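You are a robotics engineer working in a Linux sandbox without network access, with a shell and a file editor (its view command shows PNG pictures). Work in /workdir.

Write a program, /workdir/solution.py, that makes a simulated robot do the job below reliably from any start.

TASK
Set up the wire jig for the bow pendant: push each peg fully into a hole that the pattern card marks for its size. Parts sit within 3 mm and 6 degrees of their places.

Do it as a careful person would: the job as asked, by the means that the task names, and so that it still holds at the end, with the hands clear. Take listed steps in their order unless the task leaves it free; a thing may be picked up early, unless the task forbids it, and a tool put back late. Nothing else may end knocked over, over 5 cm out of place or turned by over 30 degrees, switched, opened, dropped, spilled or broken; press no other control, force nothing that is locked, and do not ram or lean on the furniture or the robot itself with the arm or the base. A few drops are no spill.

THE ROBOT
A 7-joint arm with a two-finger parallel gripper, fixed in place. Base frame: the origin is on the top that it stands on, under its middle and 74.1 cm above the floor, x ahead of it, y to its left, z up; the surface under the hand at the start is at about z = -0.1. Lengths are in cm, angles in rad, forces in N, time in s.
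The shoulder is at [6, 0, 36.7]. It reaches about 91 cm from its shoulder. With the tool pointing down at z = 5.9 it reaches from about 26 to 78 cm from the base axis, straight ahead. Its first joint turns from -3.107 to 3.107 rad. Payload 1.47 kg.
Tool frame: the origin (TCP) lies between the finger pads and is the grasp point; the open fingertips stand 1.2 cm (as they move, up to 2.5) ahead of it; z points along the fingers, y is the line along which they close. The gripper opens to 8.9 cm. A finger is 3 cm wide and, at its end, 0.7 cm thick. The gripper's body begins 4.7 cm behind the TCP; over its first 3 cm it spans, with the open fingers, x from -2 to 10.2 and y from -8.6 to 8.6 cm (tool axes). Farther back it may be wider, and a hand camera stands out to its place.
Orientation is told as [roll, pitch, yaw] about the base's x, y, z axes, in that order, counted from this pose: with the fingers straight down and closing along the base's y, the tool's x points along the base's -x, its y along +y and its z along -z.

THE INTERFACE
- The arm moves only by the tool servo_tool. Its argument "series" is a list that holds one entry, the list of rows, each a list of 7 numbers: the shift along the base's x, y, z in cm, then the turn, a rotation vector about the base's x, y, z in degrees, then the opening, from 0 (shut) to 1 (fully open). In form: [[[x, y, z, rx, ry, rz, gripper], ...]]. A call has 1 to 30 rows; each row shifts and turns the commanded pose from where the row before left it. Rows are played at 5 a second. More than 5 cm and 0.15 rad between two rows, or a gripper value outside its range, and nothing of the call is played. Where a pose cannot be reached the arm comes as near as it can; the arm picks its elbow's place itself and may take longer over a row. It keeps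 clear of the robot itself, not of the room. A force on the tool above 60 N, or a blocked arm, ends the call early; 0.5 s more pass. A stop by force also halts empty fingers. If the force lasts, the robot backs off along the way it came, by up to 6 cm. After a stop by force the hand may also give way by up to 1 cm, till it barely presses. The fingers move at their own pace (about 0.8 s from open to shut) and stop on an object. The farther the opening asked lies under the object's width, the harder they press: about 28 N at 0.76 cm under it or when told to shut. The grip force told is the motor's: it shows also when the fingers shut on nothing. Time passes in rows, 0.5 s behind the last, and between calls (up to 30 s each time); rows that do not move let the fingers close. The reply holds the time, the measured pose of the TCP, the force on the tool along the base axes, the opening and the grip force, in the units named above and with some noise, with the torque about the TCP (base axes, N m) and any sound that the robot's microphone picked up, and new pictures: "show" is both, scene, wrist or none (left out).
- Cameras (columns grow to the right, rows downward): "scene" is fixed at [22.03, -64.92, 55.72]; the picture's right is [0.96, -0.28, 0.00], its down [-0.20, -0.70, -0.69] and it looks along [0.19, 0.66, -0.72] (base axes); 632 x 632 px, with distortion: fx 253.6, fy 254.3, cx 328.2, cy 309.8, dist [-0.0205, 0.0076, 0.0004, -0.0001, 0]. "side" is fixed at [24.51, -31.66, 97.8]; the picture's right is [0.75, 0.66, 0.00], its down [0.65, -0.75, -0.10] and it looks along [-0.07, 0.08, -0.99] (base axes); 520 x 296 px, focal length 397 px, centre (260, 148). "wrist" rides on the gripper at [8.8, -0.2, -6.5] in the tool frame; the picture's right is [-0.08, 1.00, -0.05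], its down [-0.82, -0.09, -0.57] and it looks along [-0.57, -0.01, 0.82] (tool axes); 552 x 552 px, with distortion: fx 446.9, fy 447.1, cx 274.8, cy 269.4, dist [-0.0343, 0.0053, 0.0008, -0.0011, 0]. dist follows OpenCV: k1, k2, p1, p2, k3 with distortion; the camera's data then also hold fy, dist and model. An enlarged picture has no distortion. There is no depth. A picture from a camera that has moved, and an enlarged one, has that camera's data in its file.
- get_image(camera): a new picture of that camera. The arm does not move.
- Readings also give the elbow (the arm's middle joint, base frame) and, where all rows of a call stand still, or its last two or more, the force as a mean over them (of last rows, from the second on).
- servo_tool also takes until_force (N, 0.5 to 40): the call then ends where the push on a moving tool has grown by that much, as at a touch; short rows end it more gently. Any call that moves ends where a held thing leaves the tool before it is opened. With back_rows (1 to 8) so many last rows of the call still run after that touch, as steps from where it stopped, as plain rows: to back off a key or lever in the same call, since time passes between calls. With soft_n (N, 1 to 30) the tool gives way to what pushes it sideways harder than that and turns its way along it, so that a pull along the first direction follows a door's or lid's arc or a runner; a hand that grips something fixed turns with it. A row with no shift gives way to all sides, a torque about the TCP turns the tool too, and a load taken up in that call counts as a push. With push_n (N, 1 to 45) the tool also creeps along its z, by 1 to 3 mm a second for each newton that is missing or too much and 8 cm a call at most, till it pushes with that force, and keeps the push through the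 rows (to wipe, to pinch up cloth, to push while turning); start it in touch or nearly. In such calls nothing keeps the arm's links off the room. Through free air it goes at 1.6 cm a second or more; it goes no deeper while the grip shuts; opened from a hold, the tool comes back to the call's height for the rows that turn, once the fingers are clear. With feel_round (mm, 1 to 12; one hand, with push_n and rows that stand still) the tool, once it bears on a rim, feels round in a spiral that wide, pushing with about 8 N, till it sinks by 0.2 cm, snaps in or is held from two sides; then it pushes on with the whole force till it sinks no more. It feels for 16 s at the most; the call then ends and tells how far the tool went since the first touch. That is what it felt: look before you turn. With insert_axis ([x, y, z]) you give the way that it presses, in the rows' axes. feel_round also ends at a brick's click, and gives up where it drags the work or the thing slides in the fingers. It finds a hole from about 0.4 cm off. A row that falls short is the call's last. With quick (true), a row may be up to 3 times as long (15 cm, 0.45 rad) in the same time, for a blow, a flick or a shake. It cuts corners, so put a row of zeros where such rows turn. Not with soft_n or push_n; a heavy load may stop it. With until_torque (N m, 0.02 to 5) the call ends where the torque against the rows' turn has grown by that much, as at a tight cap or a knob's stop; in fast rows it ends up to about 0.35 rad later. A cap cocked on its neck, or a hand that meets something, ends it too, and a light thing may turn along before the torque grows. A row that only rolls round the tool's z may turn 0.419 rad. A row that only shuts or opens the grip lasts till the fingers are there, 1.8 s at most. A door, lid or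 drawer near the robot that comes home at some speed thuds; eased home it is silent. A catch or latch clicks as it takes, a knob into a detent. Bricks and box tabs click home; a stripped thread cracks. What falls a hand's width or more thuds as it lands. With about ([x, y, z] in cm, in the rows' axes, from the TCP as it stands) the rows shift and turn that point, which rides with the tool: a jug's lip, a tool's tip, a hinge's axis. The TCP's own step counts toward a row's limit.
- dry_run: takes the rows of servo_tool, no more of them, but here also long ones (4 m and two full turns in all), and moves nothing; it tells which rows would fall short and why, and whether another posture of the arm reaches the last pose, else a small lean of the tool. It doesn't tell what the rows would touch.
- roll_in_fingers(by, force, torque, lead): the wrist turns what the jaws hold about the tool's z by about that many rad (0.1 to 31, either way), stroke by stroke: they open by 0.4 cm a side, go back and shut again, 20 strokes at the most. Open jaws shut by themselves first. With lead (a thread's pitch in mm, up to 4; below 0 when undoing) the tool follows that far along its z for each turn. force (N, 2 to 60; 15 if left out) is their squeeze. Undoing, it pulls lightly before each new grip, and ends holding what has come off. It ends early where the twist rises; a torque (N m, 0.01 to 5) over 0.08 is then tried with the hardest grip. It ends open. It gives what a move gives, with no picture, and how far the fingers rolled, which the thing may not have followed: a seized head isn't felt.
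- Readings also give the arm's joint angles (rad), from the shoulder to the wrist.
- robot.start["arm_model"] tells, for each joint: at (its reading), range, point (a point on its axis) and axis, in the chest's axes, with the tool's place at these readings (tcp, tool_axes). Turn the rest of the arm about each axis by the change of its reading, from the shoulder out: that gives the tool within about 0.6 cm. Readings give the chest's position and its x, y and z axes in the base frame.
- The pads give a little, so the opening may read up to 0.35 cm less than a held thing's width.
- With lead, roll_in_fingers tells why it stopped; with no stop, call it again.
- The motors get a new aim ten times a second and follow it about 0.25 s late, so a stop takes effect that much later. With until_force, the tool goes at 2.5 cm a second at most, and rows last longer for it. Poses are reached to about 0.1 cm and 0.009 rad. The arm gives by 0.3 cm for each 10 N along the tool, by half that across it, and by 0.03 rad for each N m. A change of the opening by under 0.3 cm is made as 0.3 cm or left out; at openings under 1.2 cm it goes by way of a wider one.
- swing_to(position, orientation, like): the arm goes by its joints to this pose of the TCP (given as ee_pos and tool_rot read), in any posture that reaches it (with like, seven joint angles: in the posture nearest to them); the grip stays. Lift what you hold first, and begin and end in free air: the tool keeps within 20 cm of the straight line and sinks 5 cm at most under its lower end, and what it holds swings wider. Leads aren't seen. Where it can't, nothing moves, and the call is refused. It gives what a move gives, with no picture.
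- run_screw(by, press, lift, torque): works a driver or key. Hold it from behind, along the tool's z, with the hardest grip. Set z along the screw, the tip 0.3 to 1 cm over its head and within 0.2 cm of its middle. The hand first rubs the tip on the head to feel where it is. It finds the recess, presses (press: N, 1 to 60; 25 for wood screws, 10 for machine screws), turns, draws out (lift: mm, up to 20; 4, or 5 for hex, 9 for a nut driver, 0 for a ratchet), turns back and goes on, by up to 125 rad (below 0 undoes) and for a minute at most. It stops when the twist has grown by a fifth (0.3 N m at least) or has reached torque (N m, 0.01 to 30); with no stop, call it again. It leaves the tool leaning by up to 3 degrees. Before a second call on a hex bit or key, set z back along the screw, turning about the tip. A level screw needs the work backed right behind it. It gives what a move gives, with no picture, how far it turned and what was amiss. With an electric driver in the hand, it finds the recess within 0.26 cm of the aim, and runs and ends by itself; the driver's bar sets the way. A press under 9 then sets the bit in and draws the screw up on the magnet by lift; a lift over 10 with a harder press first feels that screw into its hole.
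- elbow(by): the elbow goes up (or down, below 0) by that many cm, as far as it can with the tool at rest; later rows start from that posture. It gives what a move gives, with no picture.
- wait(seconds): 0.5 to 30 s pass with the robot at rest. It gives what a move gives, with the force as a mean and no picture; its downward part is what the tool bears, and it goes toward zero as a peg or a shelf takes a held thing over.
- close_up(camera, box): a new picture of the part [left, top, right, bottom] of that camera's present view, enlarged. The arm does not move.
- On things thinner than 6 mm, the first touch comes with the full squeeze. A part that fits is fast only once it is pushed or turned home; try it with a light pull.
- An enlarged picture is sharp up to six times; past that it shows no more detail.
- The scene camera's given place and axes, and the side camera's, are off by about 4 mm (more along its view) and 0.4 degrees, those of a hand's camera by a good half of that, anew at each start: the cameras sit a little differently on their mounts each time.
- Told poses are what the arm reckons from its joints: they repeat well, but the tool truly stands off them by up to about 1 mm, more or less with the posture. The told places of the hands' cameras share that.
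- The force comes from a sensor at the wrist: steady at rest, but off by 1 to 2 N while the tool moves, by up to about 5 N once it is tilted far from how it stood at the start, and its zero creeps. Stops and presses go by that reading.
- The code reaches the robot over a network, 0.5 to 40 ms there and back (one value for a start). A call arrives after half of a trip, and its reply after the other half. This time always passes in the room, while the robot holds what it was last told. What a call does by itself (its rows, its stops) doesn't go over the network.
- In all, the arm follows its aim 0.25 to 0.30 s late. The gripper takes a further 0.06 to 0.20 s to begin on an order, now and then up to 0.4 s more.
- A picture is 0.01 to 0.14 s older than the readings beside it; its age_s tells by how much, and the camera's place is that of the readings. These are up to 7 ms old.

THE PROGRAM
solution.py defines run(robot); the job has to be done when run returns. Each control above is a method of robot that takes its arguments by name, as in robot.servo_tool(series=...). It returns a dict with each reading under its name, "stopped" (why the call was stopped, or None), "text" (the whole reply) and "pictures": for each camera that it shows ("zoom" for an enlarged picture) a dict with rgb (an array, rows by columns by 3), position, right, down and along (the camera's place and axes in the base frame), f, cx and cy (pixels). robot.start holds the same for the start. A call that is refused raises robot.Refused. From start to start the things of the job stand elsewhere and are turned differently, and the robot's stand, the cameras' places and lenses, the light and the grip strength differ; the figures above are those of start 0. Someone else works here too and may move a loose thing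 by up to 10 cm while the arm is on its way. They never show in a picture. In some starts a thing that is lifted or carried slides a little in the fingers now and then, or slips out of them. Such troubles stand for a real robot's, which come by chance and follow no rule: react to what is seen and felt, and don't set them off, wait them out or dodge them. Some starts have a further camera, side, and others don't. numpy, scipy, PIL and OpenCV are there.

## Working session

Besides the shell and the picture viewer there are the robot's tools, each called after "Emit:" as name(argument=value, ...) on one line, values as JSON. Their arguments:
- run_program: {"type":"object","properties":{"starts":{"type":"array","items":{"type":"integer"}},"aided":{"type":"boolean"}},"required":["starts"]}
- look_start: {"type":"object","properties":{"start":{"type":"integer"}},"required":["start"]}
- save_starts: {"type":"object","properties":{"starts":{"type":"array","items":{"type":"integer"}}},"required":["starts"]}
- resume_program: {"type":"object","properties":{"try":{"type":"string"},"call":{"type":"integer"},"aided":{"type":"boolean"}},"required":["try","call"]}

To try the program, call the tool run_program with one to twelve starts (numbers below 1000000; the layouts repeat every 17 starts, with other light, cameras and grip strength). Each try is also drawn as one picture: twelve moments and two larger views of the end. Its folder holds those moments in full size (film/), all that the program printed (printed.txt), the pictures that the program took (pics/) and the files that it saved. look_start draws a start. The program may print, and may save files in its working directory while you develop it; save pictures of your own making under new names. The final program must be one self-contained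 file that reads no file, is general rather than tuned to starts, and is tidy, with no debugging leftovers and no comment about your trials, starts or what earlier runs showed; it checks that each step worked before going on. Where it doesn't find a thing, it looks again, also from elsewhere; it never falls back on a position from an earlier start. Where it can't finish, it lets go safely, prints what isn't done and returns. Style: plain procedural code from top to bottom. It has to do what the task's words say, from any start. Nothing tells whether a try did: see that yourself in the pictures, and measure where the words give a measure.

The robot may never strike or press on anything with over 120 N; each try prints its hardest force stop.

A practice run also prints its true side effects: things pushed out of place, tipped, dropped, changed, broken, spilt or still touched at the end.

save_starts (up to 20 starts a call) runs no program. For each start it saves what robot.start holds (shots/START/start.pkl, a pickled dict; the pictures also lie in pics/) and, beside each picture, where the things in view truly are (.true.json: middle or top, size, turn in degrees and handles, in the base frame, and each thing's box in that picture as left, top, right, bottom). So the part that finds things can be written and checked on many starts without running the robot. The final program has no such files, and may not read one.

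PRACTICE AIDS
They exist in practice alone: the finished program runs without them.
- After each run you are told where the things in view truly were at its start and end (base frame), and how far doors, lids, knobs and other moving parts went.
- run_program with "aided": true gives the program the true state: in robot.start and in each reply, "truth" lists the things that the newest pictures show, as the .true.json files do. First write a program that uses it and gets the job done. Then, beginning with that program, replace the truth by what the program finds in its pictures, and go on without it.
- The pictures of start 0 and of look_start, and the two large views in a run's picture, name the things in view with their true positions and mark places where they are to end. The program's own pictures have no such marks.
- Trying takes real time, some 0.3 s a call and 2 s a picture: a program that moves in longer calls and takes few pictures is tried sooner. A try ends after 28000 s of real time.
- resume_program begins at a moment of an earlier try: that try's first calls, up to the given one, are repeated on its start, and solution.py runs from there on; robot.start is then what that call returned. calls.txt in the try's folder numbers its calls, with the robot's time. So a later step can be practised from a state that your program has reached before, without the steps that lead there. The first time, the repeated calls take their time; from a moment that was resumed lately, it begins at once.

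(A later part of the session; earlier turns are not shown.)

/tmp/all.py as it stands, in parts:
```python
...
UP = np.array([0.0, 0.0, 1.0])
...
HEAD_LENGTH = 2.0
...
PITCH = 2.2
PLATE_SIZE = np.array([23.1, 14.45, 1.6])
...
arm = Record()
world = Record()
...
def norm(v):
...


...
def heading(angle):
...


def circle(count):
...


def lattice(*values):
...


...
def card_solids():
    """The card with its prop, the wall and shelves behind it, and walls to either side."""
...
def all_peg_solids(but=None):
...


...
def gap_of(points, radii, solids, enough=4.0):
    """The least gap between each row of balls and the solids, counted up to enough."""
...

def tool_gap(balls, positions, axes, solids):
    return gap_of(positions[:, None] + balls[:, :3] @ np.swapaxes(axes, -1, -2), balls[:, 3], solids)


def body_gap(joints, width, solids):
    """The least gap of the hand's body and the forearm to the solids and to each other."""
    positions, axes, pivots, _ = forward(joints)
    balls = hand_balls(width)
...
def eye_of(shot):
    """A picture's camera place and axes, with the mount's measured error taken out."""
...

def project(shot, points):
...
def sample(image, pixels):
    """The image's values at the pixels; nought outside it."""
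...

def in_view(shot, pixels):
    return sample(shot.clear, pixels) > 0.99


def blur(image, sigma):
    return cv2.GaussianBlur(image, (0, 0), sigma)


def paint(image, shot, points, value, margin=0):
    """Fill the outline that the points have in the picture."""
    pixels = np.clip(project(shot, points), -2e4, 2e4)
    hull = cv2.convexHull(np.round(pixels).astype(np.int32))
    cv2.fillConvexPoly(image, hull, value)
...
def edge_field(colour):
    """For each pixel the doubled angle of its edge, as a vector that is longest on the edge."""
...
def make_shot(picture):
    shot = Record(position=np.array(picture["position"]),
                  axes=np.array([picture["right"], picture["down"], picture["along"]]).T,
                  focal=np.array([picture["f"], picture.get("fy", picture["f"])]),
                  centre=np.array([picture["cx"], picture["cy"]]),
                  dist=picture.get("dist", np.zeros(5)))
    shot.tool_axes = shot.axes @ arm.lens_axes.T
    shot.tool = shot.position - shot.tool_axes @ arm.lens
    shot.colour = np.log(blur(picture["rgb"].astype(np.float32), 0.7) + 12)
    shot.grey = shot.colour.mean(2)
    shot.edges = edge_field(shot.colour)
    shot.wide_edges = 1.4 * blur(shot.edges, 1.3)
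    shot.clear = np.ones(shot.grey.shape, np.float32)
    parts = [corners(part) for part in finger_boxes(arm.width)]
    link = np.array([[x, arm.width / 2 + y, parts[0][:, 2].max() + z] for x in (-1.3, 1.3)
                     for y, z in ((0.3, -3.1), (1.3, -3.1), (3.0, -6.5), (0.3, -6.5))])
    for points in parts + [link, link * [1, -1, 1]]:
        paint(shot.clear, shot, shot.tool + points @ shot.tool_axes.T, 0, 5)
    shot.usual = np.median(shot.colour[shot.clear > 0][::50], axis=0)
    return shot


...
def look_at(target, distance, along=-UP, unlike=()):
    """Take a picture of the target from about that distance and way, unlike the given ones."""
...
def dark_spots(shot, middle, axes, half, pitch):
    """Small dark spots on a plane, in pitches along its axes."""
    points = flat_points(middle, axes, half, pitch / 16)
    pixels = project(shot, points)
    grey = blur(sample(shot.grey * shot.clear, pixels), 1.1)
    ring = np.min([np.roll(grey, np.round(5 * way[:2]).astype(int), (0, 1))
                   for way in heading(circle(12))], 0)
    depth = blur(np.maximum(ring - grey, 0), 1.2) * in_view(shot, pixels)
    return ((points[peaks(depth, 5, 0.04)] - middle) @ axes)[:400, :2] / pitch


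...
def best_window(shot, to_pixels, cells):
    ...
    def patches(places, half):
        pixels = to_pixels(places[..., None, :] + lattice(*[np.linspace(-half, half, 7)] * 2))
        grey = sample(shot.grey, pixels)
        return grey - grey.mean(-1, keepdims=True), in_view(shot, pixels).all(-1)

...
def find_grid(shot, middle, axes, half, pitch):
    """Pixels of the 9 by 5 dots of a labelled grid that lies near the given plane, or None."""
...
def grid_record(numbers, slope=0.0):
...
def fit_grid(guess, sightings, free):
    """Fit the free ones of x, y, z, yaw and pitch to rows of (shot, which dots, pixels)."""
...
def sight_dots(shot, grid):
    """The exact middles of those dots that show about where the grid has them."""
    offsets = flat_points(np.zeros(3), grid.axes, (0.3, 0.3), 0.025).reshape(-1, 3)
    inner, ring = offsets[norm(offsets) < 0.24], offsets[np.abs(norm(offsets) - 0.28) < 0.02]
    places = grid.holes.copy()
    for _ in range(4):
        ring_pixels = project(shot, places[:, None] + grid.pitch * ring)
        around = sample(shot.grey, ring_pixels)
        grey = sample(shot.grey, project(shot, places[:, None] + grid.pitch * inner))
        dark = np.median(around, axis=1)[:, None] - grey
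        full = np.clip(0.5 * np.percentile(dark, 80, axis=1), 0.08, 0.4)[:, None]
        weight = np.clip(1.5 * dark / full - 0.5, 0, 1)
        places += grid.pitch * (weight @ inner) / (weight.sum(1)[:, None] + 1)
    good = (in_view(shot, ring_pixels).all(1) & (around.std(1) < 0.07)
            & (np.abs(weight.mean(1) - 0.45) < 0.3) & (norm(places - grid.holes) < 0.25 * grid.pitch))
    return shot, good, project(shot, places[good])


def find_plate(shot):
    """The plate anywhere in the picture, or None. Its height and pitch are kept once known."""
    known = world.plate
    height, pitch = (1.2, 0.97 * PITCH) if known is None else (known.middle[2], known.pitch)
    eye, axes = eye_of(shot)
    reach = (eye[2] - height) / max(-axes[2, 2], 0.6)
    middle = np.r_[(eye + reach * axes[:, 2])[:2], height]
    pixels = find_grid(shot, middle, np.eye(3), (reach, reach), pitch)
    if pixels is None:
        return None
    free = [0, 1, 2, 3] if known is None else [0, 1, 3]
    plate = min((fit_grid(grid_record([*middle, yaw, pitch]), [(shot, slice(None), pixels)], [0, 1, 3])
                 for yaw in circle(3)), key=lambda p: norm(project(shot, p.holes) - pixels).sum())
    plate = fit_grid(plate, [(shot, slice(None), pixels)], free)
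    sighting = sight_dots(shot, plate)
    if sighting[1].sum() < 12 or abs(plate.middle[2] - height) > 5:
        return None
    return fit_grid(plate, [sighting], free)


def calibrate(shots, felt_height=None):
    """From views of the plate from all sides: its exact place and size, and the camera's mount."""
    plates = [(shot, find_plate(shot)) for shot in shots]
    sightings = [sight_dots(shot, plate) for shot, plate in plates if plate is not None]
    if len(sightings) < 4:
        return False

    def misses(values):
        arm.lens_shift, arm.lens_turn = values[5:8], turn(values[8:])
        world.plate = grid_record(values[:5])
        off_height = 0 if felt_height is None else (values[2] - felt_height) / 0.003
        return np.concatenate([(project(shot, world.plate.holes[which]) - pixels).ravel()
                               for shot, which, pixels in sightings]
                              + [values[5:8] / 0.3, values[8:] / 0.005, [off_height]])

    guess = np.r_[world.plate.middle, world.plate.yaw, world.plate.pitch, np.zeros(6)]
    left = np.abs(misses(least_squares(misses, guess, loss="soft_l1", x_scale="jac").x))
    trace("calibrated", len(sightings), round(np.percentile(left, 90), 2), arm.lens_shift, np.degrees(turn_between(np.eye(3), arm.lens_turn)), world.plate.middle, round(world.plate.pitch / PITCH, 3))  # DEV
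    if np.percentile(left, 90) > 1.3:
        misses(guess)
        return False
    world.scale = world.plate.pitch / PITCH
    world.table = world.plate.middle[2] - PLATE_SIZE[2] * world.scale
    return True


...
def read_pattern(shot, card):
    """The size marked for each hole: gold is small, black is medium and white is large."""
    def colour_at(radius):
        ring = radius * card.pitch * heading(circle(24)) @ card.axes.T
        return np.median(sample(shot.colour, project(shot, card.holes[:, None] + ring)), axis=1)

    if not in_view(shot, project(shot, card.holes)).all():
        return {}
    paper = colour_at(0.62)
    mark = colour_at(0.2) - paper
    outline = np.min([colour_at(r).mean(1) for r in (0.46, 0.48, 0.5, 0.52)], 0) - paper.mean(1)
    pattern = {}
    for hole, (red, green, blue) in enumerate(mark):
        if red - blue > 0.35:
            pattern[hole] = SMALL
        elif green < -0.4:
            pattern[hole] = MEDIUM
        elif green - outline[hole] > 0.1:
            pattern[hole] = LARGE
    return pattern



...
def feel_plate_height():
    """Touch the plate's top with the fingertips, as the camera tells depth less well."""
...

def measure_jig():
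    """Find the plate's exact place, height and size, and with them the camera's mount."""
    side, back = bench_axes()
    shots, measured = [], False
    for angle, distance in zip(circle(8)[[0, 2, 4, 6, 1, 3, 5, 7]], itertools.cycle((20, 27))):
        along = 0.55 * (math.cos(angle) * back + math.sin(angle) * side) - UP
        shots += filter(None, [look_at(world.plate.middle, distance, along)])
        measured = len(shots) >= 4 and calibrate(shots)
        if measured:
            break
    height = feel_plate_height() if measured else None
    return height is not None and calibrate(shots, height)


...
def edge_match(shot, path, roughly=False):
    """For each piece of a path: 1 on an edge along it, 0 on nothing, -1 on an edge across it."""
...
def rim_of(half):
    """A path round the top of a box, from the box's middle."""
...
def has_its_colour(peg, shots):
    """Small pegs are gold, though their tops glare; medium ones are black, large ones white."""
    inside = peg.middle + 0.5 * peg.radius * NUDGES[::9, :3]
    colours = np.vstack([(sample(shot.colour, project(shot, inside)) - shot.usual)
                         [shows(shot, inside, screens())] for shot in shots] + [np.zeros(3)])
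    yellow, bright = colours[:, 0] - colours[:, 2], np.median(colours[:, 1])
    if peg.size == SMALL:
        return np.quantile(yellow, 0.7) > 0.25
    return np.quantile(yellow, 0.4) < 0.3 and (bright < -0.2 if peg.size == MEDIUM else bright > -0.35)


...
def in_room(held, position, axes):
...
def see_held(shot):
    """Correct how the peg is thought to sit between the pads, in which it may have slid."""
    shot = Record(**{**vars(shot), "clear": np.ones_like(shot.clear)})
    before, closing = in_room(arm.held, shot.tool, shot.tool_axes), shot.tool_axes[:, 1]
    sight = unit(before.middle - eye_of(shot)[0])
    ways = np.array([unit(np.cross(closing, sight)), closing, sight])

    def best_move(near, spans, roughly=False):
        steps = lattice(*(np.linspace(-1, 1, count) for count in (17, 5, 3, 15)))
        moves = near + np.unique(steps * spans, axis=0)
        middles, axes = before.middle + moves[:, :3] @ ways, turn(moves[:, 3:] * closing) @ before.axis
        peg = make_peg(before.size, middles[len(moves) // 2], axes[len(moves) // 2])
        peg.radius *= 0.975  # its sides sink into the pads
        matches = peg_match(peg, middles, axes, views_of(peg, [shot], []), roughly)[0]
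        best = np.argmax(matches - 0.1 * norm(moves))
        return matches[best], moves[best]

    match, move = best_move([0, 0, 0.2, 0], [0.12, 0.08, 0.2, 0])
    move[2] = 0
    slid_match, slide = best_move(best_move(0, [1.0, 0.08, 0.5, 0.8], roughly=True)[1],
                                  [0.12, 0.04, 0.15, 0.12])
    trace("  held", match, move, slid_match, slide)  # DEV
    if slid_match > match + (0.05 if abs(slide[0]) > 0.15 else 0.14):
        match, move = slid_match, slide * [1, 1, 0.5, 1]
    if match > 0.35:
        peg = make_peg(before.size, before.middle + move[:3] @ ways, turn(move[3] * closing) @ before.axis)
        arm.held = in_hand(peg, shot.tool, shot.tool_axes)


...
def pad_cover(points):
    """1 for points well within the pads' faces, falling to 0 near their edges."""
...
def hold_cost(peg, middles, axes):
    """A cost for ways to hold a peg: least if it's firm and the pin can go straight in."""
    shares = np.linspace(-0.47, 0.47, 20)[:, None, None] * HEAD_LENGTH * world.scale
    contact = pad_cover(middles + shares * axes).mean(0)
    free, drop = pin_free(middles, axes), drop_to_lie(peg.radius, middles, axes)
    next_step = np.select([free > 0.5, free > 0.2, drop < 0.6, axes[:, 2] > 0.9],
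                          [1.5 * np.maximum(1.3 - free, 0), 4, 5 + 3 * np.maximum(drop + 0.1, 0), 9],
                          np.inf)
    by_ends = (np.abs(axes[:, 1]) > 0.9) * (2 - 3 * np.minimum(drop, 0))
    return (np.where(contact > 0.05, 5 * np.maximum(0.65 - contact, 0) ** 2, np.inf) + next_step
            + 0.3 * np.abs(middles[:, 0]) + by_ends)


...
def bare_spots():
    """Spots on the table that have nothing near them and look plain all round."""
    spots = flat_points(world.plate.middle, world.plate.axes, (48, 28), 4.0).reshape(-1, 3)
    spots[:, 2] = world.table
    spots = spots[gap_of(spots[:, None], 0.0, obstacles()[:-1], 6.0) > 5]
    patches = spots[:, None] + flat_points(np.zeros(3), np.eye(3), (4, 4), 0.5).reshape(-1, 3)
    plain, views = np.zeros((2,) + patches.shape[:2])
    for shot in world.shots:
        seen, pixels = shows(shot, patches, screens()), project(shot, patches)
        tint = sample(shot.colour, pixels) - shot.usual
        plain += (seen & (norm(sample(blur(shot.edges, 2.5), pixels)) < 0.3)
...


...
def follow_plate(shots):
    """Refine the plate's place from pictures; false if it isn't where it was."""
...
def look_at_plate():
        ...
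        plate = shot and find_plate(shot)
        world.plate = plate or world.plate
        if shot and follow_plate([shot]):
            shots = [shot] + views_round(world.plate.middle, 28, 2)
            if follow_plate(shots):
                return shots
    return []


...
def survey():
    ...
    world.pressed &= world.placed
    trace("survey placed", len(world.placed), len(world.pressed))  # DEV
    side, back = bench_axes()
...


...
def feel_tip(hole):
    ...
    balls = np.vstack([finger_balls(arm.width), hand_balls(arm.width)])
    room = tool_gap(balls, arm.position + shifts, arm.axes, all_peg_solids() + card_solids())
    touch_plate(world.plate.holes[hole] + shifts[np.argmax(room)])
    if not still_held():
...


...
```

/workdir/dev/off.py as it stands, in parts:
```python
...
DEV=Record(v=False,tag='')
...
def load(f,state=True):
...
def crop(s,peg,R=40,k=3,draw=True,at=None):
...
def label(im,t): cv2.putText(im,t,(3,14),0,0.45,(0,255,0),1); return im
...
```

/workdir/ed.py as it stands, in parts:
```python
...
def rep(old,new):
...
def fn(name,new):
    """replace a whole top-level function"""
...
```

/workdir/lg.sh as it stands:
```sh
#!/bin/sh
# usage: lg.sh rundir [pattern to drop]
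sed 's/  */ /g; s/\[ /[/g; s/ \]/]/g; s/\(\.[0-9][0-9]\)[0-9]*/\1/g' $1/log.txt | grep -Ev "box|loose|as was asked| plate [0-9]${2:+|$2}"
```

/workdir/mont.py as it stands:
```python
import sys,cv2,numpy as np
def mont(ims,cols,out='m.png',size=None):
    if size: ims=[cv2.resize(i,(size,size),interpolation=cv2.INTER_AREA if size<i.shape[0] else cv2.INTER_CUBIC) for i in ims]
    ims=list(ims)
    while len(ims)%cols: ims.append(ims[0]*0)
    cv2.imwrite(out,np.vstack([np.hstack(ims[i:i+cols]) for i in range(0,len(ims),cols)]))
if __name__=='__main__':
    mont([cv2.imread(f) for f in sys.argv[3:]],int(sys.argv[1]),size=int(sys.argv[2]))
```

View /workdir/m.png

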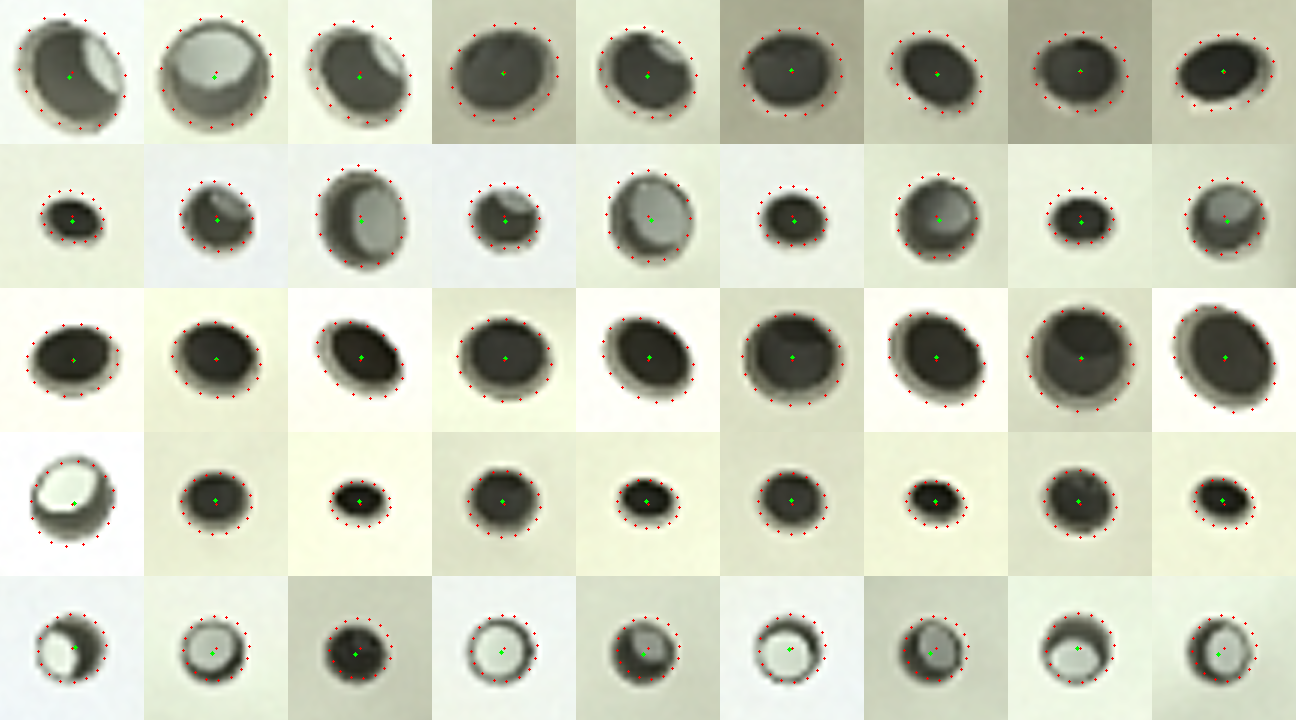

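```bash
cd /workdir && export OMP_NUM_THREADS=1 OPENBLAS_NUM_THREADS=1 && for d in runs/019_* runs/020_* runs/023_*; do echo $d $(grep -E "^\[(2[0-5])\] +loose" $d/log.txt | head -12 | awk '{printf "%s ", $(NF-1)}'); done | cut -c6-190; cat > /tmp/t1.py <<'E'
exec(open('/workdir/dev/off.py').read())
DEV.v=True
for run in sys.argv[1:]:
    d='/workdir/runs/%s/k/'%run; print(run)
    L=open(d+'../log.txt').read().split('\n'); n=[int(l[1:l.index(']')]) for l in L if 'survey placed' in l][:5]; c=[int(l[1:l.index(']')]) for l in L if 'felt' in l][0]
    load(d+'%03d.pkl'%(c+3)); h=world.plate.middle[2]; P=world.plate
    C=[load(d+'%03d.pkl'%i,False) for i in range(c-4,c)]; S=[load(d+'%03d.pkl'%i,False) for m in n for i in range(m-3,m)]
    for s in C+S[:6]:
        _,g,px=sight_dots(s,P); r=px-project(s,P.holes[g]); print('  ',g.sum(), r.mean(0), r.std(0), 'tool z',s.tool_axes[:,2], round(norm(s.position-P.middle),1))
    calibrate(C+S,h); calibrate(C+S); calibrate(C+S[:3],h)
E
python3 /tmp/t1.py 023_start107 023_start108
```

```text
019_start3 0.82 0.75 0.68 0.67 0.66 0.66 0.65 0.63 0.69 0.66 0.66 0.58
019_start4
019_start5 0.66 0.79 0.7 0.7 0.63 0.61 0.69 0.64 0.59 0.6 0.68 0.59
019_start6 0.75 0.75 0.76 0.72 0.75 0.79 0.74 0.74 0.71 0.66 0.61 0.68
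019_start7 0.84 0.7 0.78 0.65 0.76 0.67 0.67 0.75 0.79 0.66 0.69 0.64
019_start8
020_start0 0.74 0.71 0.68 0.66 0.7 0.68 0.69 0.66 0.68 0.73 0.66 0.71
020_start10 0.71 0.74 0.72 0.73 0.72 0.73 0.71 0.71 0.68 0.67 0.73 0.7
020_start11 0.72 0.69 0.71 0.68 0.66 0.69 0.68 0.68 0.77 0.7 0.69 0.71
020_start12 0.76 0.7 0.7 0.65 0.69 0.63 0.62 0.62 0.68 0.65 0.65 0.66
020_start13 0.74 0.78 0.79 0.76 0.75 0.75 0.75 0.73 0.73 0.75 0.68 0.78
020_start14 0.73 0.71 0.71 0.65 0.72 0.73 0.64 0.63 0.71 0.76 0.64 0.68
020_start15 0.74 0.77 0.74 0.74 0.73 0.74 0.61 0.68 0.68 0.75 0.68 0.72
020_start16 0.64 0.7 0.7 0.61 0.68 0.64 0.78 0.65 0.63 0.72 0.6 0.54
023_start100 0.74 0.71 0.77 0.71 0.68 0.8 0.74 0.73 0.7 0.65 0.65 0.7
023_start101 0.75 0.72 0.7 0.67 0.68 0.72 0.69 0.7 0.74 0.68 0.63 0.66
023_start102 0.74 0.74 0.77 0.7 0.72 0.71 0.7 0.71 0.65 0.69 0.74 0.62
023_start103 0.74 0.76 0.71 0.69 0.72 0.74 0.67 0.72 0.72 0.63 0.68 0.74
023_start104 0.82 0.71 0.69 0.66 0.7 0.77 0.66 0.63 0.66 0.61 0.58 0.59
023_start105 0.67 0.74 0.68 0.68 0.68 0.62 0.63 0.77 0.63 0.61 0.65 0.6
023_start106 0.85 0.77 0.7 0.67 0.74 0.71 0.79 0.7 0.75 0.71 0.58 0.67
023_start107 0.6 0.58 0.57 0.56 0.65 0.53 0.58
023_start108 0.72 0.72 0.68 0.82 0.71 0.69 0.7 0.73 0.68 0.81 0.67 0.68
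023_start109 0.77 0.73 0.77 0.73 0.7 0.67 0.74 0.75 0.75 0.79 0.7 0.63
023_start107
   42 [-0.21  0.26] [0.26 0.49] tool z [ 0. -0. -1.] 18.8
   45 [0.3  0.74] [0.14 0.16] tool z [ 0.  0. -1.] 25.0
   42 [ 0.16 -0.38] [0.1  0.13] tool z [-0. -0. -1.] 18.7
   43 [-0.26 -0.58] [0.16 0.11] tool z [-0.  0. -1.] 26.4
   45 [-0.76  0.55] [0.47 0.46] tool z [ 0.32  0.23 -0.92] 28.0
   45 [ 0.06 -0.16] [0.3 0.2] tool z [ 0.  0. -1.] 28.1
   44 [-0.69  0.02] [0.24 0.23] tool z [-0.  0. -1.] 28.0
   36 [-0.19  0.3 ] [0.49 0.49] tool z [ 0.32  0.23 -0.92] 28.0
   31 [-0.66 -0.23] [0.21 0.12] tool z [-0. -0. -1.] 28.1
   33 [-0.34  0.58] [0.37 0.45] tool z [ 0. -0. -1.] 28.0
calibrated 17 0.66 [0.09 0.28 0.54] [ 0.1   0.13 -0.11] [48.67 30.55  0.91] 0.93
calibrated 17 0.58 [0.1  0.2  0.67] [ 0.04  0.14 -0.1 ] [48.68 30.55  0.77] 0.93
calibrated 7 0.62 [0.11 0.28 0.49] [ 0.07  0.08 -0.17] [48.66 30.55  0.91] 0.93
023_start108
   45 [ 0.05 -0.4 ] [0.18 0.29] tool z [-0. -0. -1.] 19.7
   45 [-0.08  0.07] [0.09 0.15] tool z [-0.  0. -1.] 26.6
   45 [-0.    0.28] [0.1 0.1] tool z [-0.  0. -1.] 19.4
   45 [0.02 0.04] [0.15 0.14] tool z [ 0.01  0.   -1.  ] 26.7
   45 [-0.   -0.07] [0.12 0.19] tool z [ 0.37  0.12 -0.92] 28.0
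   45 [ 0.11 -0.01] [0.07 0.08] tool z [ 0.01  0.   -1.  ] 28.0
   43 [ 0.17 -0.05] [0.15 0.2 ] tool z [ 0.  0. -1.] 28.0
   32 [0.45 0.15] [0.16 0.2 ] tool z [ 0.37  0.12 -0.92] 28.0
   27 [0.33 0.09] [0.18 0.29] tool z [-0. -0. -1.] 28.0
   30 [-0.02  0.07] [0.3  0.12] tool z [ 0.  0. -1.] 28.0
calibrated 10 0.33 [0.24 0.23 0.2 ] [0.13 0.5  0.02] [53.09 21.88  1.1 ] 0.96
calibrated 10 0.33 [0.24 0.24 0.19] [0.13 0.5  0.01] [53.09 21.88  1.11] 0.96
calibrated 7 0.29 [0.23 0.23 0.21] [0.12 0.53 0.02] [53.09 21.88  1.1 ] 0.96
```

```bash
cd /workdir && ./lg.sh runs/023_start103 " press | way |left the tool|glimpse| down |PRESSED True|push|held|over|^ |^\[[^0-9]" | cut -c1-120 | awk '!/NO GRIP/ || !s[$4 $5 $6]++' | tail -32;  echo; ./lg.sh runs/023_start104 " press | way |left the tool|glimpse| down |PRESSED True|^ |^\[[^0-9]" | cut -c1-110 | grep -B12 -A6 -E "FAILED"; grep "NO GRIP" runs/023_start104/log.txt
```

```text
[30] PICK 1 [68.52 11.23 1.21] [0. 0. 1.] cost 0.35 seat [0.6 -0. 1.93] [0. 0. -1.] [0.18 0.87 -0. 1.49 -0. 0.78 0.18]
[32] PICK 1 [70.38 6.68 1.27] [-0. -0. 1.] cost 0.3 seat [0.4 0. 1.93] [0. 0. -1.] [0.1 0.92 -0. 1.39 -0. 0.83 -1.21]
[34] PICK 0 [39.82 22.69 1.21] [0. 0. 1.] cost 1.51 seat [0. 0. 2.84] [0. 0. -1.] [0.59 0.31 -0. 2.48 -0. 0.36 -0.98]
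[36] PICK 1 [39.97 19.54 1.27] [-0. -0. 1.] cost 0.35 seat [-0.8 0. 1.93] [0. 0. -1.] [0.51 0.32 -0. 2.5 -0. 0.32 0.51]
[38] PICK 2 [26.94 17.09 1.24] [0. 0. 1.] cost 0.43 seat [0.8 -0. 2.] [-0.12 0. -0.99] [0.69 0.06 0. 2.87 0.26 0.31 0.44
[40] PICK 0 [27.77 25.21 1.18] [0. 0. 1.] cost 0.59 seat [0.8 0. 1.93] [0. 0. -1.] [0.88 0.18 -0. 2.74 -0. 0.22 1.14]
[42] PICK 2 [76.06 6.11 1.24] [0. -0. 1.] cost 0.37 seat [-0.8 0. 1.93] [0. 0. -1.] [0.08 1.18 0. 0.91 -0. 1.05 1.65]
[44] PICK 0 [81.52 19.53 1.21] [0. 0. 1.] cost 1.23 seat [-1.2 0. 2.14] [0.36 0. -0.93] [0.28 1.26 -0.03 0.86 -0.12 0.67
[46] PICK 0 [81.29 28.63 1.24] [0. 0. 1.] cost 1.05 seat [-1. 0. 2.14] [0.57 0. -0.82] [0.26 1.26 0.13 0.98 0.43 0.4 -0.
[48] nudges 4 62 0
[48] NUDGE [40.78 26.56 0.13] None
[51] survey placed 11 11
[63] NO GRIP 1 [40.76 26.61 0.06] [0.46 0.89 0.]
[63] nudges 9 375 63
[63] NUDGE [40.76 26.61 0.06] namespace(position=array([41.18, 21.74, 2.45]), axes=array([[0.04, 0.97, -0.25],
[66] NO GRIP 1 [40.87 27.31 0.13] [0.5 0.87 0.]
[66] nudges 64 109 42
[66] NUDGE [40.87 27.31 0.13] namespace(position=array([42.26, 32.69, 2.24]), axes=array([[-0.82, 0.57, 0.02],
[69] NO GRIP 1 [40.16 25.6 0.16] [0.52 0.85 0.]
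[69] nudges 9 195 47
[69] NUDGE [40.16 25.6 0.16] namespace(position=array([40.44, 22.87, 2.35]), axes=array([[0.08, -0.99, 0.09],
[72] NO GRIP 1 [40.26 28.27 0.14] [0.44 0.9 -0.]
[72] nudges 137 173 75
[72] NUDGE [40.26 28.27 0.14] namespace(position=array([41.11, 31.44, 2.09]), axes=array([[-0.97, -0.23, -0.08],
[75] NO GRIP 1 [40.13 27.07 0.16] [0.39 0.92 -0.]
[75] nudges 12 60 7
[75] NUDGE [40.13 27.07 0.16] namespace(position=array([41.71, 32.41, 2.18]), axes=array([[-0.13, -0.97, -0.19],
[78] PICK 1 [39.86 25.13 0.16] [0.13 0.99 -0.] cost 10.35 seat [0.8 0.45 1.79] [0. 1. 0.] [0.62 0.41 -0. 2.41 -0. 0.33 -
[79] no insertion False
[82] PICK 1 [59.22 4.64 0.16] [0. -1. 0.] cost 2.67 seat [-0.4 0. 2.7] [-0.56 0. -0.83] [-0.38 0.9 0.12 1.69 0.93 1.16 -
[87] survey placed 12 12
[88] END None 1305.81 189.96

[10] survey placed 0 0
[22] PICK 0 [16.34 -38.78 0.44] [-1. -0.01 -0.] cost 3.68 seat [-0.6 0. 2.84] [-0.62 -0. -0.79] [-1.87 0.55 0.
[24] held 0.71 [0.09 0. 0. 0.] 0.74 [0.11 0. 0.15 0.13]
[24] over D9 [-0.62 0.45 -0.06 2.25 -0.61 0.96 -0.45]
[24] push 3.5 0.28 [-0.4 -0.4 0.5]
[24] push 6 0.29 [-0.3 -0.2 0.7]
[24] push 6 0.3 [-0.1 -0.1 0.7]
[24] PICK 1 [23.75 -35.37 0.63] [0.17 0.98 0.] cost 9.42 seat [-1. -0. 2.14] [0.77 0. 0.64] [-1.3 0.69 0.03 1.
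[25] no insertion False
[28] PICK 1 [28.33 -53.86 0.63] [-0.86 -0.51 0.] cost 2.87 seat [-0.6 0. 2.56] [-0.56 0. -0.83] [-1.57 1.15 0.
[30] held 0.66 [0.12 0. 0. 0.] 0.74 [0.25 -0.04 0.65 0.15]
[30] over D7 [-0.71 0.45 -0.03 2.22 -0.29 1.02 -0.25]
[30] INSERT FAILED
[36] survey placed 1 1
[48] PICK 1 [32.09 -53.92 0.63] [-1. 0. 0.] cost 2.84 seat [-0.6 -0. 2.56] [-0.56 0. -0.83] [-1.57 0.87 0.18 1
[50] held 0.65 [0.06 0. 0. 0.] 0.72 [0.14 0. 0.5 0.18]
[50] over D3 [-0.56 0.33 -0.02 2.42 -0.19 0.96 -0.16]
[50] push 3.5 0.28 [-0.7 -1. -0.7]
[50] push 6 0.28 [-0.8 -0.1 0.7]
--
[66] push 6 0.27 [0.4 -0.2 0.4]
[66] push 6 0.28 [0.5 -0.2 0.6]
[66] PICK 1 [28.95 -7.44 0.63] [0.02 -1. 0.] cost 5.62 seat [0. 0. 2.21] [0.96 -0. -0.28] [-0.47 0.07 0.06 2.8
[67] no insertion False
[70] PICK 1 [12.27 -45.98 0.66] [-0.86 -0.51 0.] cost 2.95 seat [-0.6 -0. 2.56] [-0.56 0. -0.83] [-1.84 0.94 0
[72] held 0.46 [0.12 -0.04 0. 0.] 0.7 [0.25 -0.02 0.65 0.03]
[72] over C5 [-1.13 0.18 0.02 2.7 1.14 0.65 0.45]
[73] held 0.73 [0. 0. 0. 0.] 0.71 [-0.03 -0.02 0. -0.07]
[73] over C5 [-1.16 0.18 -0. 2.69 1.12 0.71 0.42]
[73] push 3.5 0.17 [-0.3 -0.7 0.5]
[73] push 6 0.17 [-0.5 -0.4 0.6]
[73] push 6 0.17 [-0.1 -0.6 0.6]
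[73] PRESS FAILED
[76] survey placed 3 3
[88] PICK 1 [31.1 -21.74 2.23] [0.89 0.45 0.] cost 5.1 seat [0. 0. 1.86] [1. 0. 0.] [-0.71 0.15 0. 2.74 -0. 0.
[89] no insertion False
[92] PICK 1 [12.17 -46.05 0.66] [-0.85 -0.52 0.] cost 2.99 seat [-0.6 0. 2.56] [-0.56 0. -0.83] [-1.83 0.95 0.
[94] held 0.63 [0.12 -0.08 0. 0.] 0.68 [0.14 -0.06 0.35 0.03]
[94] over C5 [-1.12 0.18 0. 2.7 1.13 0.67 0.45]
[94] NO GRIP 0 [27.31  6.51  0.44] [-0.22  0.97  0.  ]
[96] NO GRIP 0 [27.31  6.51  0.44] [-0.22  0.97  0.  ]
[98] NO GRIP 0 [27.31  6.51  0.44] [-0.22  0.97  0.  ]
[100] NO GRIP 0 [27.31  6.51  0.44] [-0.22  0.97  0.  ]
[102] NO GRIP 0 [27.31  6.51  0.44] [-0.22  0.97  0.  ]
```

```bash
cd /workdir && export OMP_NUM_THREADS=1 OPENBLAS_NUM_THREADS=1; grep -E "^\[(63|66|69|72|75)\] (STOP|NUDGE)|stroke" runs/023_start103/log.txt | sed 's/.*stroke/stroke/' | cut -c1-60; cat > /tmp/t1.py <<'E'
exec(open('/workdir/dev/off.py').read())
d='/workdir/runs/023_start104/k/'; A=[];B=[]
for i in (23,29,49,71,72,93):
    s=load(d+'%03d.pkl'%i); p=in_room(arm.held,s.tool,s.tool_axes); A.append(label(crop(s,p,R=65,k=2),str(i)))
    see_held(s); B.append(crop(s,in_room(arm.held,s.tool,s.tool_axes),R=65,k=2,at=p.middle))
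cv2.imwrite('/workdir/m.png',np.vstack([np.hstack(A),np.hstack(B)]))
E
python3 /tmp/t1.py
```

```text
[63] NUDGE [40.76 26.61  0.06] namespace(position=array([41.
stroke=array([0.  , 3.03, 0.  ]))
[63] STOP stopped in row 11: the force on the tool changed b
[66] NUDGE [40.87 27.31  0.13] namespace(position=array([42.
stroke=array([-1.05, -4.94,  0.  ]))
[69] NUDGE [40.16 25.6   0.16] namespace(position=array([40.
stroke=array([0.77, 7.28, 0.  ]))
[69] STOP stopped in row 13: the force on the tool changed b
[72] NUDGE [40.26 28.27  0.14] namespace(position=array([41.
stroke=array([ 0.88, -2.72,  0.  ]))
[75] NUDGE [40.13 27.07  0.16] namespace(position=array([41.
stroke=array([-0.48, -4.56,  0.  ]))
```

View /workdir/m.png

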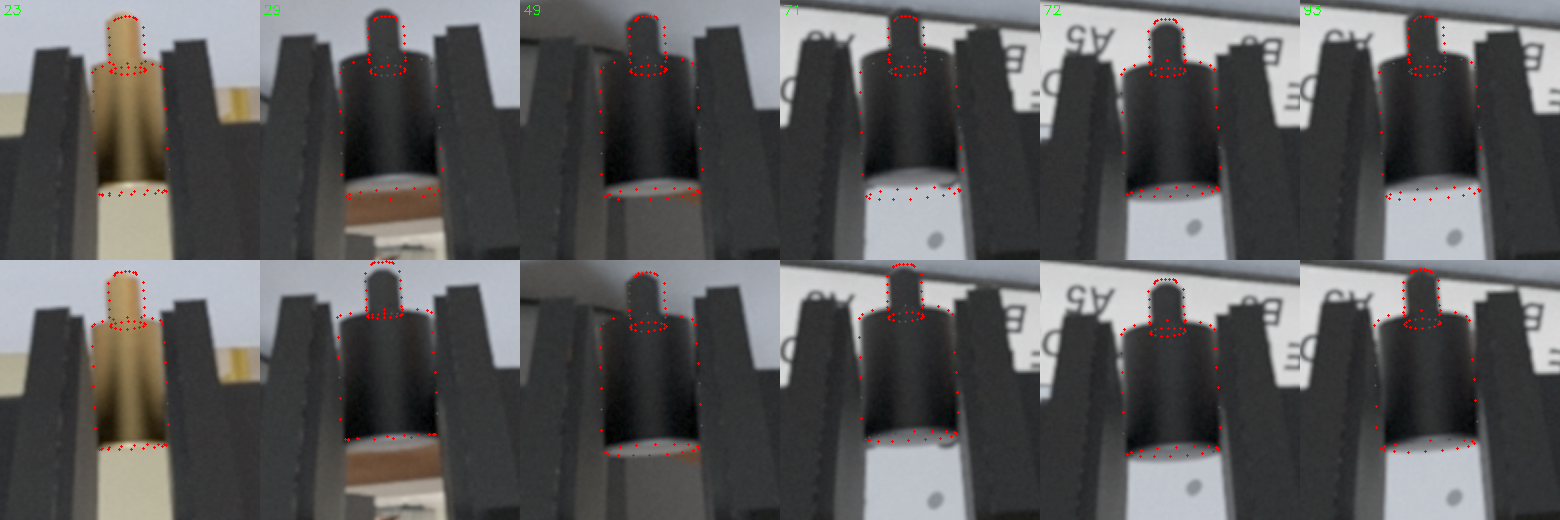

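```bash
cd /workdir && cp -r src bak/src2 && python3 - <<'E'
exec(open('ed.py').read())
# ---- memory
rep('''def in_view(shot, pixels):
    return sample(shot.clear, pixels) > 0.99
''','''def in_view(shot, pixels):
    return sample(shot.clear, pixels) > 252


def colour_at(shot, pixels):
    """Red, green and blue on a log scale, on which differences don't depend on the light."""
    return np.log(sample(shot.image, pixels) + 12.0)


def grey_at(shot, pixels):
    return colour_at(shot, pixels).mean(-1)
''')
rep('''    shot.colour = np.log(blur(picture["rgb"].astype(np.float32), 0.7) + 12)
    shot.grey = shot.colour.mean(2)
    shot.edges = edge_field(shot.colour)
''','''    shot.image = blur(picture["rgb"].astype(np.uint8), 0.7)
    colour = np.log(blur(picture["rgb"].astype(np.float32), 0.7) + 12)
    shot.edges = edge_field(colour)
''')
rep("shot.clear = np.ones(shot.grey.shape, np.float32)","shot.clear = np.full(colour.shape[:2], 255, np.uint8)")
rep("np.median(shot.colour[shot.clear > 0][::50], axis=0)","np.median(colour[shot.clear > 0][::50], axis=0)")
rep("blur(sample(shot.grey * shot.clear, pixels), 1.1)","blur(grey_at(shot, pixels) * in_view(shot, pixels), 1.1)")
rep("grey = sample(shot.grey, pixels)","grey = grey_at(shot, pixels)")
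rep("sample(shot.grey, ring_pixels)","grey_at(shot, ring_pixels)")
rep("sample(shot.grey, project(","grey_at(shot, project(")
rep('''    def colour_at(radius):''','''    def ring_colour(radius):''')
rep("np.median(sample(shot.colour, project(shot, card.holes","np.median(colour_at(shot, project(shot, card.holes")
rep("paper = colour_at(0.62)","paper = ring_colour(0.62)")
rep("mark = colour_at(0.2)","mark = ring_colour(0.2)")
rep("[colour_at(r).mean(1)","[ring_colour(r).mean(1)")
rep("(sample(shot.colour, project(shot, inside))","(colour_at(shot, project(shot, inside))")
rep("tint = sample(shot.colour, pixels)","tint = colour_at(shot, pixels)")
rep('np.ones_like(shot.clear)','np.full_like(shot.clear, 255)')
fn('tool_gap','''
def tool_gap(balls, positions, axes, solids):
    """The least gap to the solids of balls that ride with the tool, for rows of tool poses."""
    batches = np.array_split(np.arange(len(axes)), 1 + len(axes) * len(balls) // 200000)
    return np.hstack([gap_of(positions[rows, None] + balls[:, :3] @ np.swapaxes(axes[rows], 1, 2),
                             balls[:, 3], solids) for rows in batches])
''')
rep('''    room = tool_gap(balls, arm.position + shifts, arm.axes, all_peg_solids() + card_solids())
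''','''    room = gap_of(arm.position + shifts[:, None] + balls[:, :3] @ arm.axes.T, balls[:, 3],
                  all_peg_solids() + card_solids())
''')
rep('''    shares = np.linspace(-0.47, 0.47, 20)[:, None, None] * HEAD_LENGTH * world.scale
    contact = pad_cover(middles + shares * axes).mean(0)
''','''    shifts = np.linspace(-0.47, 0.47, 20) * HEAD_LENGTH * world.scale
    contact = sum(pad_cover(middles + shift * axes) for shift in shifts) / len(shifts)
''')
# ---- plate checks
rep('''def find_plate(shot):''','''def rim_fits(plate, shots):
    """Whether the plate's rim matches better there than it would with the holes counted wrongly."""
    rim = rim_of(PLATE_SIZE * [1, 1, 0] / PITCH / 2) + lattice((0, -1, 1), (0, -1, 1), [0])[:, None]
    paths = plate.middle + plate.pitch * rim @ plate.axes.T
    return np.argmax(sum(edge_match(shot, paths, roughly=True).sum(1) for shot in shots)) == 0


def find_plate(shot):''')
rep('''    return fit_grid(plate, [sighting], free)
''','''    plate = fit_grid(plate, [sighting], free)
    return plate if rim_fits(plate, [shot]) else None
''')
rep('''    plates = [(shot, find_plate(shot)) for shot in shots]
    sightings = [sight_dots(shot, plate) for shot, plate in plates if plate is not None]
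''','''    found = [(shot, plate) for shot, plate in zip(shots, map(find_plate, shots)) if plate]
    way = sum(plate.axes[:, 0] for _, plate in found)
    sightings = [sight_dots(shot, plate) for shot, plate in found if plate.axes[:, 0] @ way > 1.5]
''')
rep("guess = np.r_[world.plate.middle, world.plate.yaw, world.plate.pitch, np.zeros(6)]",
    "guess = np.r_[world.plate.middle, math.atan2(way[1], way[0]), world.plate.pitch, np.zeros(6)]")
rep("if np.percentile(left, 90) > 1.3:","if np.percentile(left, 90) > 2:")
fn('measure_jig','''
def measure_jig():
    """Find the plate's exact place, height and size, and with them the camera's mount."""
    for first in world.plate.yaw + np.array([0, 0.4, 0.8]):
        views = zip(heading(first + circle(8)), (0.55, 0.1) * 4, (20, 28, 27, 24) * 2)
        shots = list(filter(None, [look_at(world.plate.middle, distance, slant * way - UP)
                                   for way, slant, distance in views]))
        height = feel_plate_height() if calibrate(shots) else None
        if height is not None and calibrate(shots, height):
            return True
    return False
''')
rep('''        world.plate = plate or world.plate
''','''        if plate and plate.axes[:, 0] @ world.plate.axes[:, 0] > 0:
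            world.plate = plate
''')
rep('''            if follow_plate(shots):
''','''            if follow_plate(shots) and rim_fits(world.plate, shots):
''')
E
export OMP_NUM_THREADS=1 OPENBLAS_NUM_THREADS=1; cat > /tmp/t1.py <<'E'
exec(open('/workdir/dev/off.py').read())
_r=rim_fits; R=[]
def rim_fits(plate,shots):
    rim = rim_of(PLATE_SIZE * [1, 1, 0] / PITCH / 2) + lattice((0, -1, 1), (0, -1, 1), [0])[:, None]
    t=sum(edge_match(shot, plate.middle + plate.pitch * rim @ plate.axes.T, roughly=True).sum(1) for shot in shots)
    R.append(f'{t[0]:.0f}/{t[1:].max():.0f}'); return _r(plate,shots)
for run in sorted(glob.glob('/workdir/runs/019_*')+glob.glob('/workdir/runs/020_*')+glob.glob('/workdir/runs/023_*')):
    d=run+'/k/'
    L=open(d+'../log.txt').read().split('\n'); n=[int(l[1:l.index(']')]) for l in L if 'survey placed' in l]; c=[int(l[1:l.index(']')]) for l in L if 'felt' in l][0]
    o=[]
    for i in range(0,c):
        s=load(d+'%03d.pkl'%i)
        if world.plate is not None: break
        R.clear(); p=find_plate(s); o.append(('y' if p else 'n')+''.join(R))
    o.append('|')
    for i in list(range(c-4,c))+[i for m in (n[0],n[-1]) for i in range(m-3,m)]:
        s=load(d+'%03d.pkl'%i); R.clear(); p=find_plate(s)
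        o.append(('n' if p is None else '' if norm(p.holes-world.plate.holes).max()<2.0 else 'BAD')+''.join(R))
    print(run[-12:],*o)
E
python3 /tmp/t1.py; cat dev/pegtest.py
```

```text
s/019_start3 n y66/31 | 50/27 67/31 33/19 66/32 67/29 68/30 67/31 n-1/67 68/39 67/30
s/019_start4 n n n y30/15 | n3/4 17/14 n1/7 20/15 65/30 64/29 64/30 65/29 63/32 64/30
s/019_start5 y45/26 | n3/5 n6/8 n3/5 n6/7 61/29 61/29 59/28 60/27 61/29 62/29
s/019_start6 n y49/32 | 29/20 56/33 29/19 52/30 65/29 65/31 63/29 65/29 61/29 65/31
s/019_start7 y56/30 | n-1/4 BAD10/9 n-4/3 n6/6 67/31 65/30 67/33 66/29 66/31 66/32
s/019_start8 n n n n y36/18 | n-2/1 n2/13 n-5/3 n4/4 57/30 55/32 51/27 57/32 54/34 45/25
s/020_start0 n n y38/25 | 38/24 56/29 57/29 58/37 66/31 62/30 62/33 66/32 65/30 66/30
/020_start10 y68/40 | n8/8 39/23 n10/10 36/29 69/32 67/30 69/34 69/33 68/38 68/33
/020_start11 n y52/30 | 45/26 57/39 46/26 62/32 65/32 63/32 62/33 66/30 65/32 64/32
/020_start12 y61/33 | n7/7 19/16 7/4 n17/18 62/36 58/34 57/38 65/38 68/41 61/34
/020_start13 y47/25 | 35/23 43/36 37/24 41/28 57/29 55/33 50/27 61/28 64/31 55/26
/020_start14 y56/27 | n12/12 22/17 n15/17 25/17 66/31 65/30 65/37 n 65/45 65/32
/020_start15 n n n y37/19 | 23/19 53/29 21/20 58/32 68/33 68/32 68/34 67/32 68/32 67/38
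/020_start16 y57/30 | n5/10 32/21 n23/23 34/26 65/37 66/34 64/38 n 66/36 65/44
023_start100 y41/28 | n15/16 47/27 21/16 55/27 59/29 60/29 59/28 58/27 57/29 60/28
023_start101 n n y33/21 | n1/6 19/13 n15/16 n23/24 65/35 63/34 59/37 65/35 63/34 59/37
023_start102 y29/15 | 54/26 58/28 60/29 59/34 60/27 58/28 58/28 59/29 57/26 59/28
023_start103 y62/33 | 14/13 36/25 21/21 31/24 61/29 64/29 60/29 60/29 62/31 62/37
023_start104 y52/28 | n14/17 38/30 n21/28 39/20 69/34 68/40 67/31 69/38 67/32 68/45
023_start105 n y53/24 | 41/22 64/27 49/24 62/31 67/30 67/30 67/31 67/30 68/31 68/37
023_start106 y65/31 | n5/6 32/18 n5/6 31/18 65/30 65/30 62/28 65/29 64/35 61/28
023_start107 y47/30 | n-2/1 11/10 n1/1 BAD14/10 64/30 64/30 64/31 n BAD64/30 BAD64/28
023_start108 y62/39 | 21/17 49/25 21/16 48/29 68/31 69/36 67/31 69/31 67/33 68/34
023_start109 y58/35 | n-1/2 11/9 n-5/2 n8/10 63/29 60/29 64/32 62/30 61/29 61/30
exec(open('dev/off.py').read())
cv2.setNumThreads(1)
from multiprocessing import Pool
def one(d):
    S,T=scene(d); S=[s for s in S if s.tag in('survey','cal')]
    world.blocks,world.clutter=pickle.load(open(d+'/boxes.pkl','rb')); DEV.all=[]
    if not world.clutter:
        world.clutter=find_boxes(S,ANVIL_SIZES,stand_solids()+card_solids()[:2]+[plate_solid()]+world.blocks); print(len(world.clutter)); pickle.dump((world.blocks,world.clutter),open(d+'/boxes.pkl','wb'))
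    t0=time.time(); P=find_pegs(S,world.plate.middle,(56,26)); o=[f'== {d} {len(P)} tried {len(DEV.all)} {time.time()-t0:.0f}s']
    pickle.dump(P,open(d+'/pegs.pkl','wb'))
    T=[t for t in T if t['name'].endswith(' peg')]; used=[]; R=[]
    for t in T:
        p=min(P,key=lambda p:norm(p.middle-t['centre'])); e=p.middle-0.45*world.scale*p.axis-t['centre']; tl=math.degrees(math.acos(p.axis[2]))
        if norm(e)<1.5: used.append(id(p)); R.append((p.rough,p.match,norm(e[:2]),abs(e[2]),abs(tl-t['tilt'])))
        if norm(e)>0.25 or SIZE_NAMES[p.size]!=t['name'][:-4] or abs(tl-t['tilt'])>7: o.append(f"  BAD {t['name']} {t['centre']} t{t['tilt']} got {p.size} e{e} t{tl:.0f} r{p.rough:.2f} m{p.match:.2f} v{p.views:.1f}")
    for p in P:
        if id(p) not in used: o.append(f"  FALSE {p.size} {p.middle} {p.axis} r{p.rough:.2f} m{p.match:.2f} v{p.views:.1f}")
    o[0]+=f' min {np.min(R,0)[:2]} max {np.max(R,0)[2:]} other {max([p.match for p in DEV.all if min(norm(p.middle-t["centre"]) for t in T)>2.2 and p.views>1.5 and has_its_colour(p,S)]+[0]):.2f}'
    return '\n'.join(o)
D=[d for d in sorted(glob.glob('runs/00[56]*')) if os.path.exists(d+'/truth.pkl')]
if sys.argv[1:]: D=[d for d in D if d.split('start')[1] in sys.argv[1:]]
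with Pool(2) as p:
    for r in p.imap(one,D): print(r)
```

```bash
cd /workdir && python3 - <<'E'
exec(open('ed.py').read())
fn('find_plate','''
def find_plate(shot):
    """The plate anywhere in the picture, or None. One picture tells its height only roughly."""
    known = world.plate
    height, pitch = (1.2, 0.97 * PITCH) if known is None else (known.middle[2], known.pitch)
    eye, axes = eye_of(shot)
    reach = (eye[2] - height) / max(-axes[2, 2], 0.6)
    middle = np.r_[(eye + reach * axes[:, 2])[:2], height]
    pixels = find_grid(shot, middle, np.eye(3), (reach, reach), pitch)
    if pixels is None:
        return None
    rough = [(shot, slice(None), pixels)]
    plate = min((fit_grid(grid_record([*middle, yaw, pitch]), rough, [0, 1, 3]) for yaw in circle(3)),
                key=lambda fit: norm(project(shot, fit.holes) - pixels).sum())
    plate = fit_grid(plate, rough, [0, 1, 2, 3])
    sighting = sight_dots(shot, plate)
    if sighting[1].sum() < 12 or abs(plate.middle[2] - height) > 5:
        return None
    plate = fit_grid(plate, [sighting], [0, 1, 2, 3])
    return plate if rim_fits(plate, [shot]) else None
''')
rep('''            world.plate = plate
        if shot and''','''            world.plate = fit_grid(world.plate, [sight_dots(shot, plate)], [0, 1, 3])
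        if shot and''')
E
export OMP_NUM_THREADS=1 OPENBLAS_NUM_THREADS=1; sed -i 's/max()<2.0/max()<4.0/' /tmp/t1.py; python3 /tmp/t1.py | awk '{printf "%s", $1; m=99; b=0; for(i=2;i<=NF;i++){ if($i=="|"){b=1;continue}; if($i ~ /BAD/ || (b && $i ~ /^n/) || $i ~ /^n./) printf " %s", $i; else if (split($i,a,"/")==2){sub("y","",a[1]); if(a[1]-a[2]<m) m=a[1]-a[2]} }; printf " min %s; ", m}'
```

```text
s/019_start3 n-1/67 min 29; s/019_start4 min 15; s/019_start5 min 19; s/019_start6 min 17; s/019_start7 min 26; s/019_start8 min 12; s/020_start0 min 13; /020_start10 min 28; /020_start11 min 19; /020_start12 min 13; /020_start13 min 9; /020_start14 n min 20; /020_start15 min 18; /020_start16 n min 20; 023_start100 min 7; 023_start101 min 12; 023_start102 min 14; 023_start103 min 25; 023_start104 min 24; 023_start105 min 29; 023_start106 min 29; 023_start107 n BAD64/30 BAD64/29 min 17; 023_start108 min 23; 023_start109 min 23; 
```

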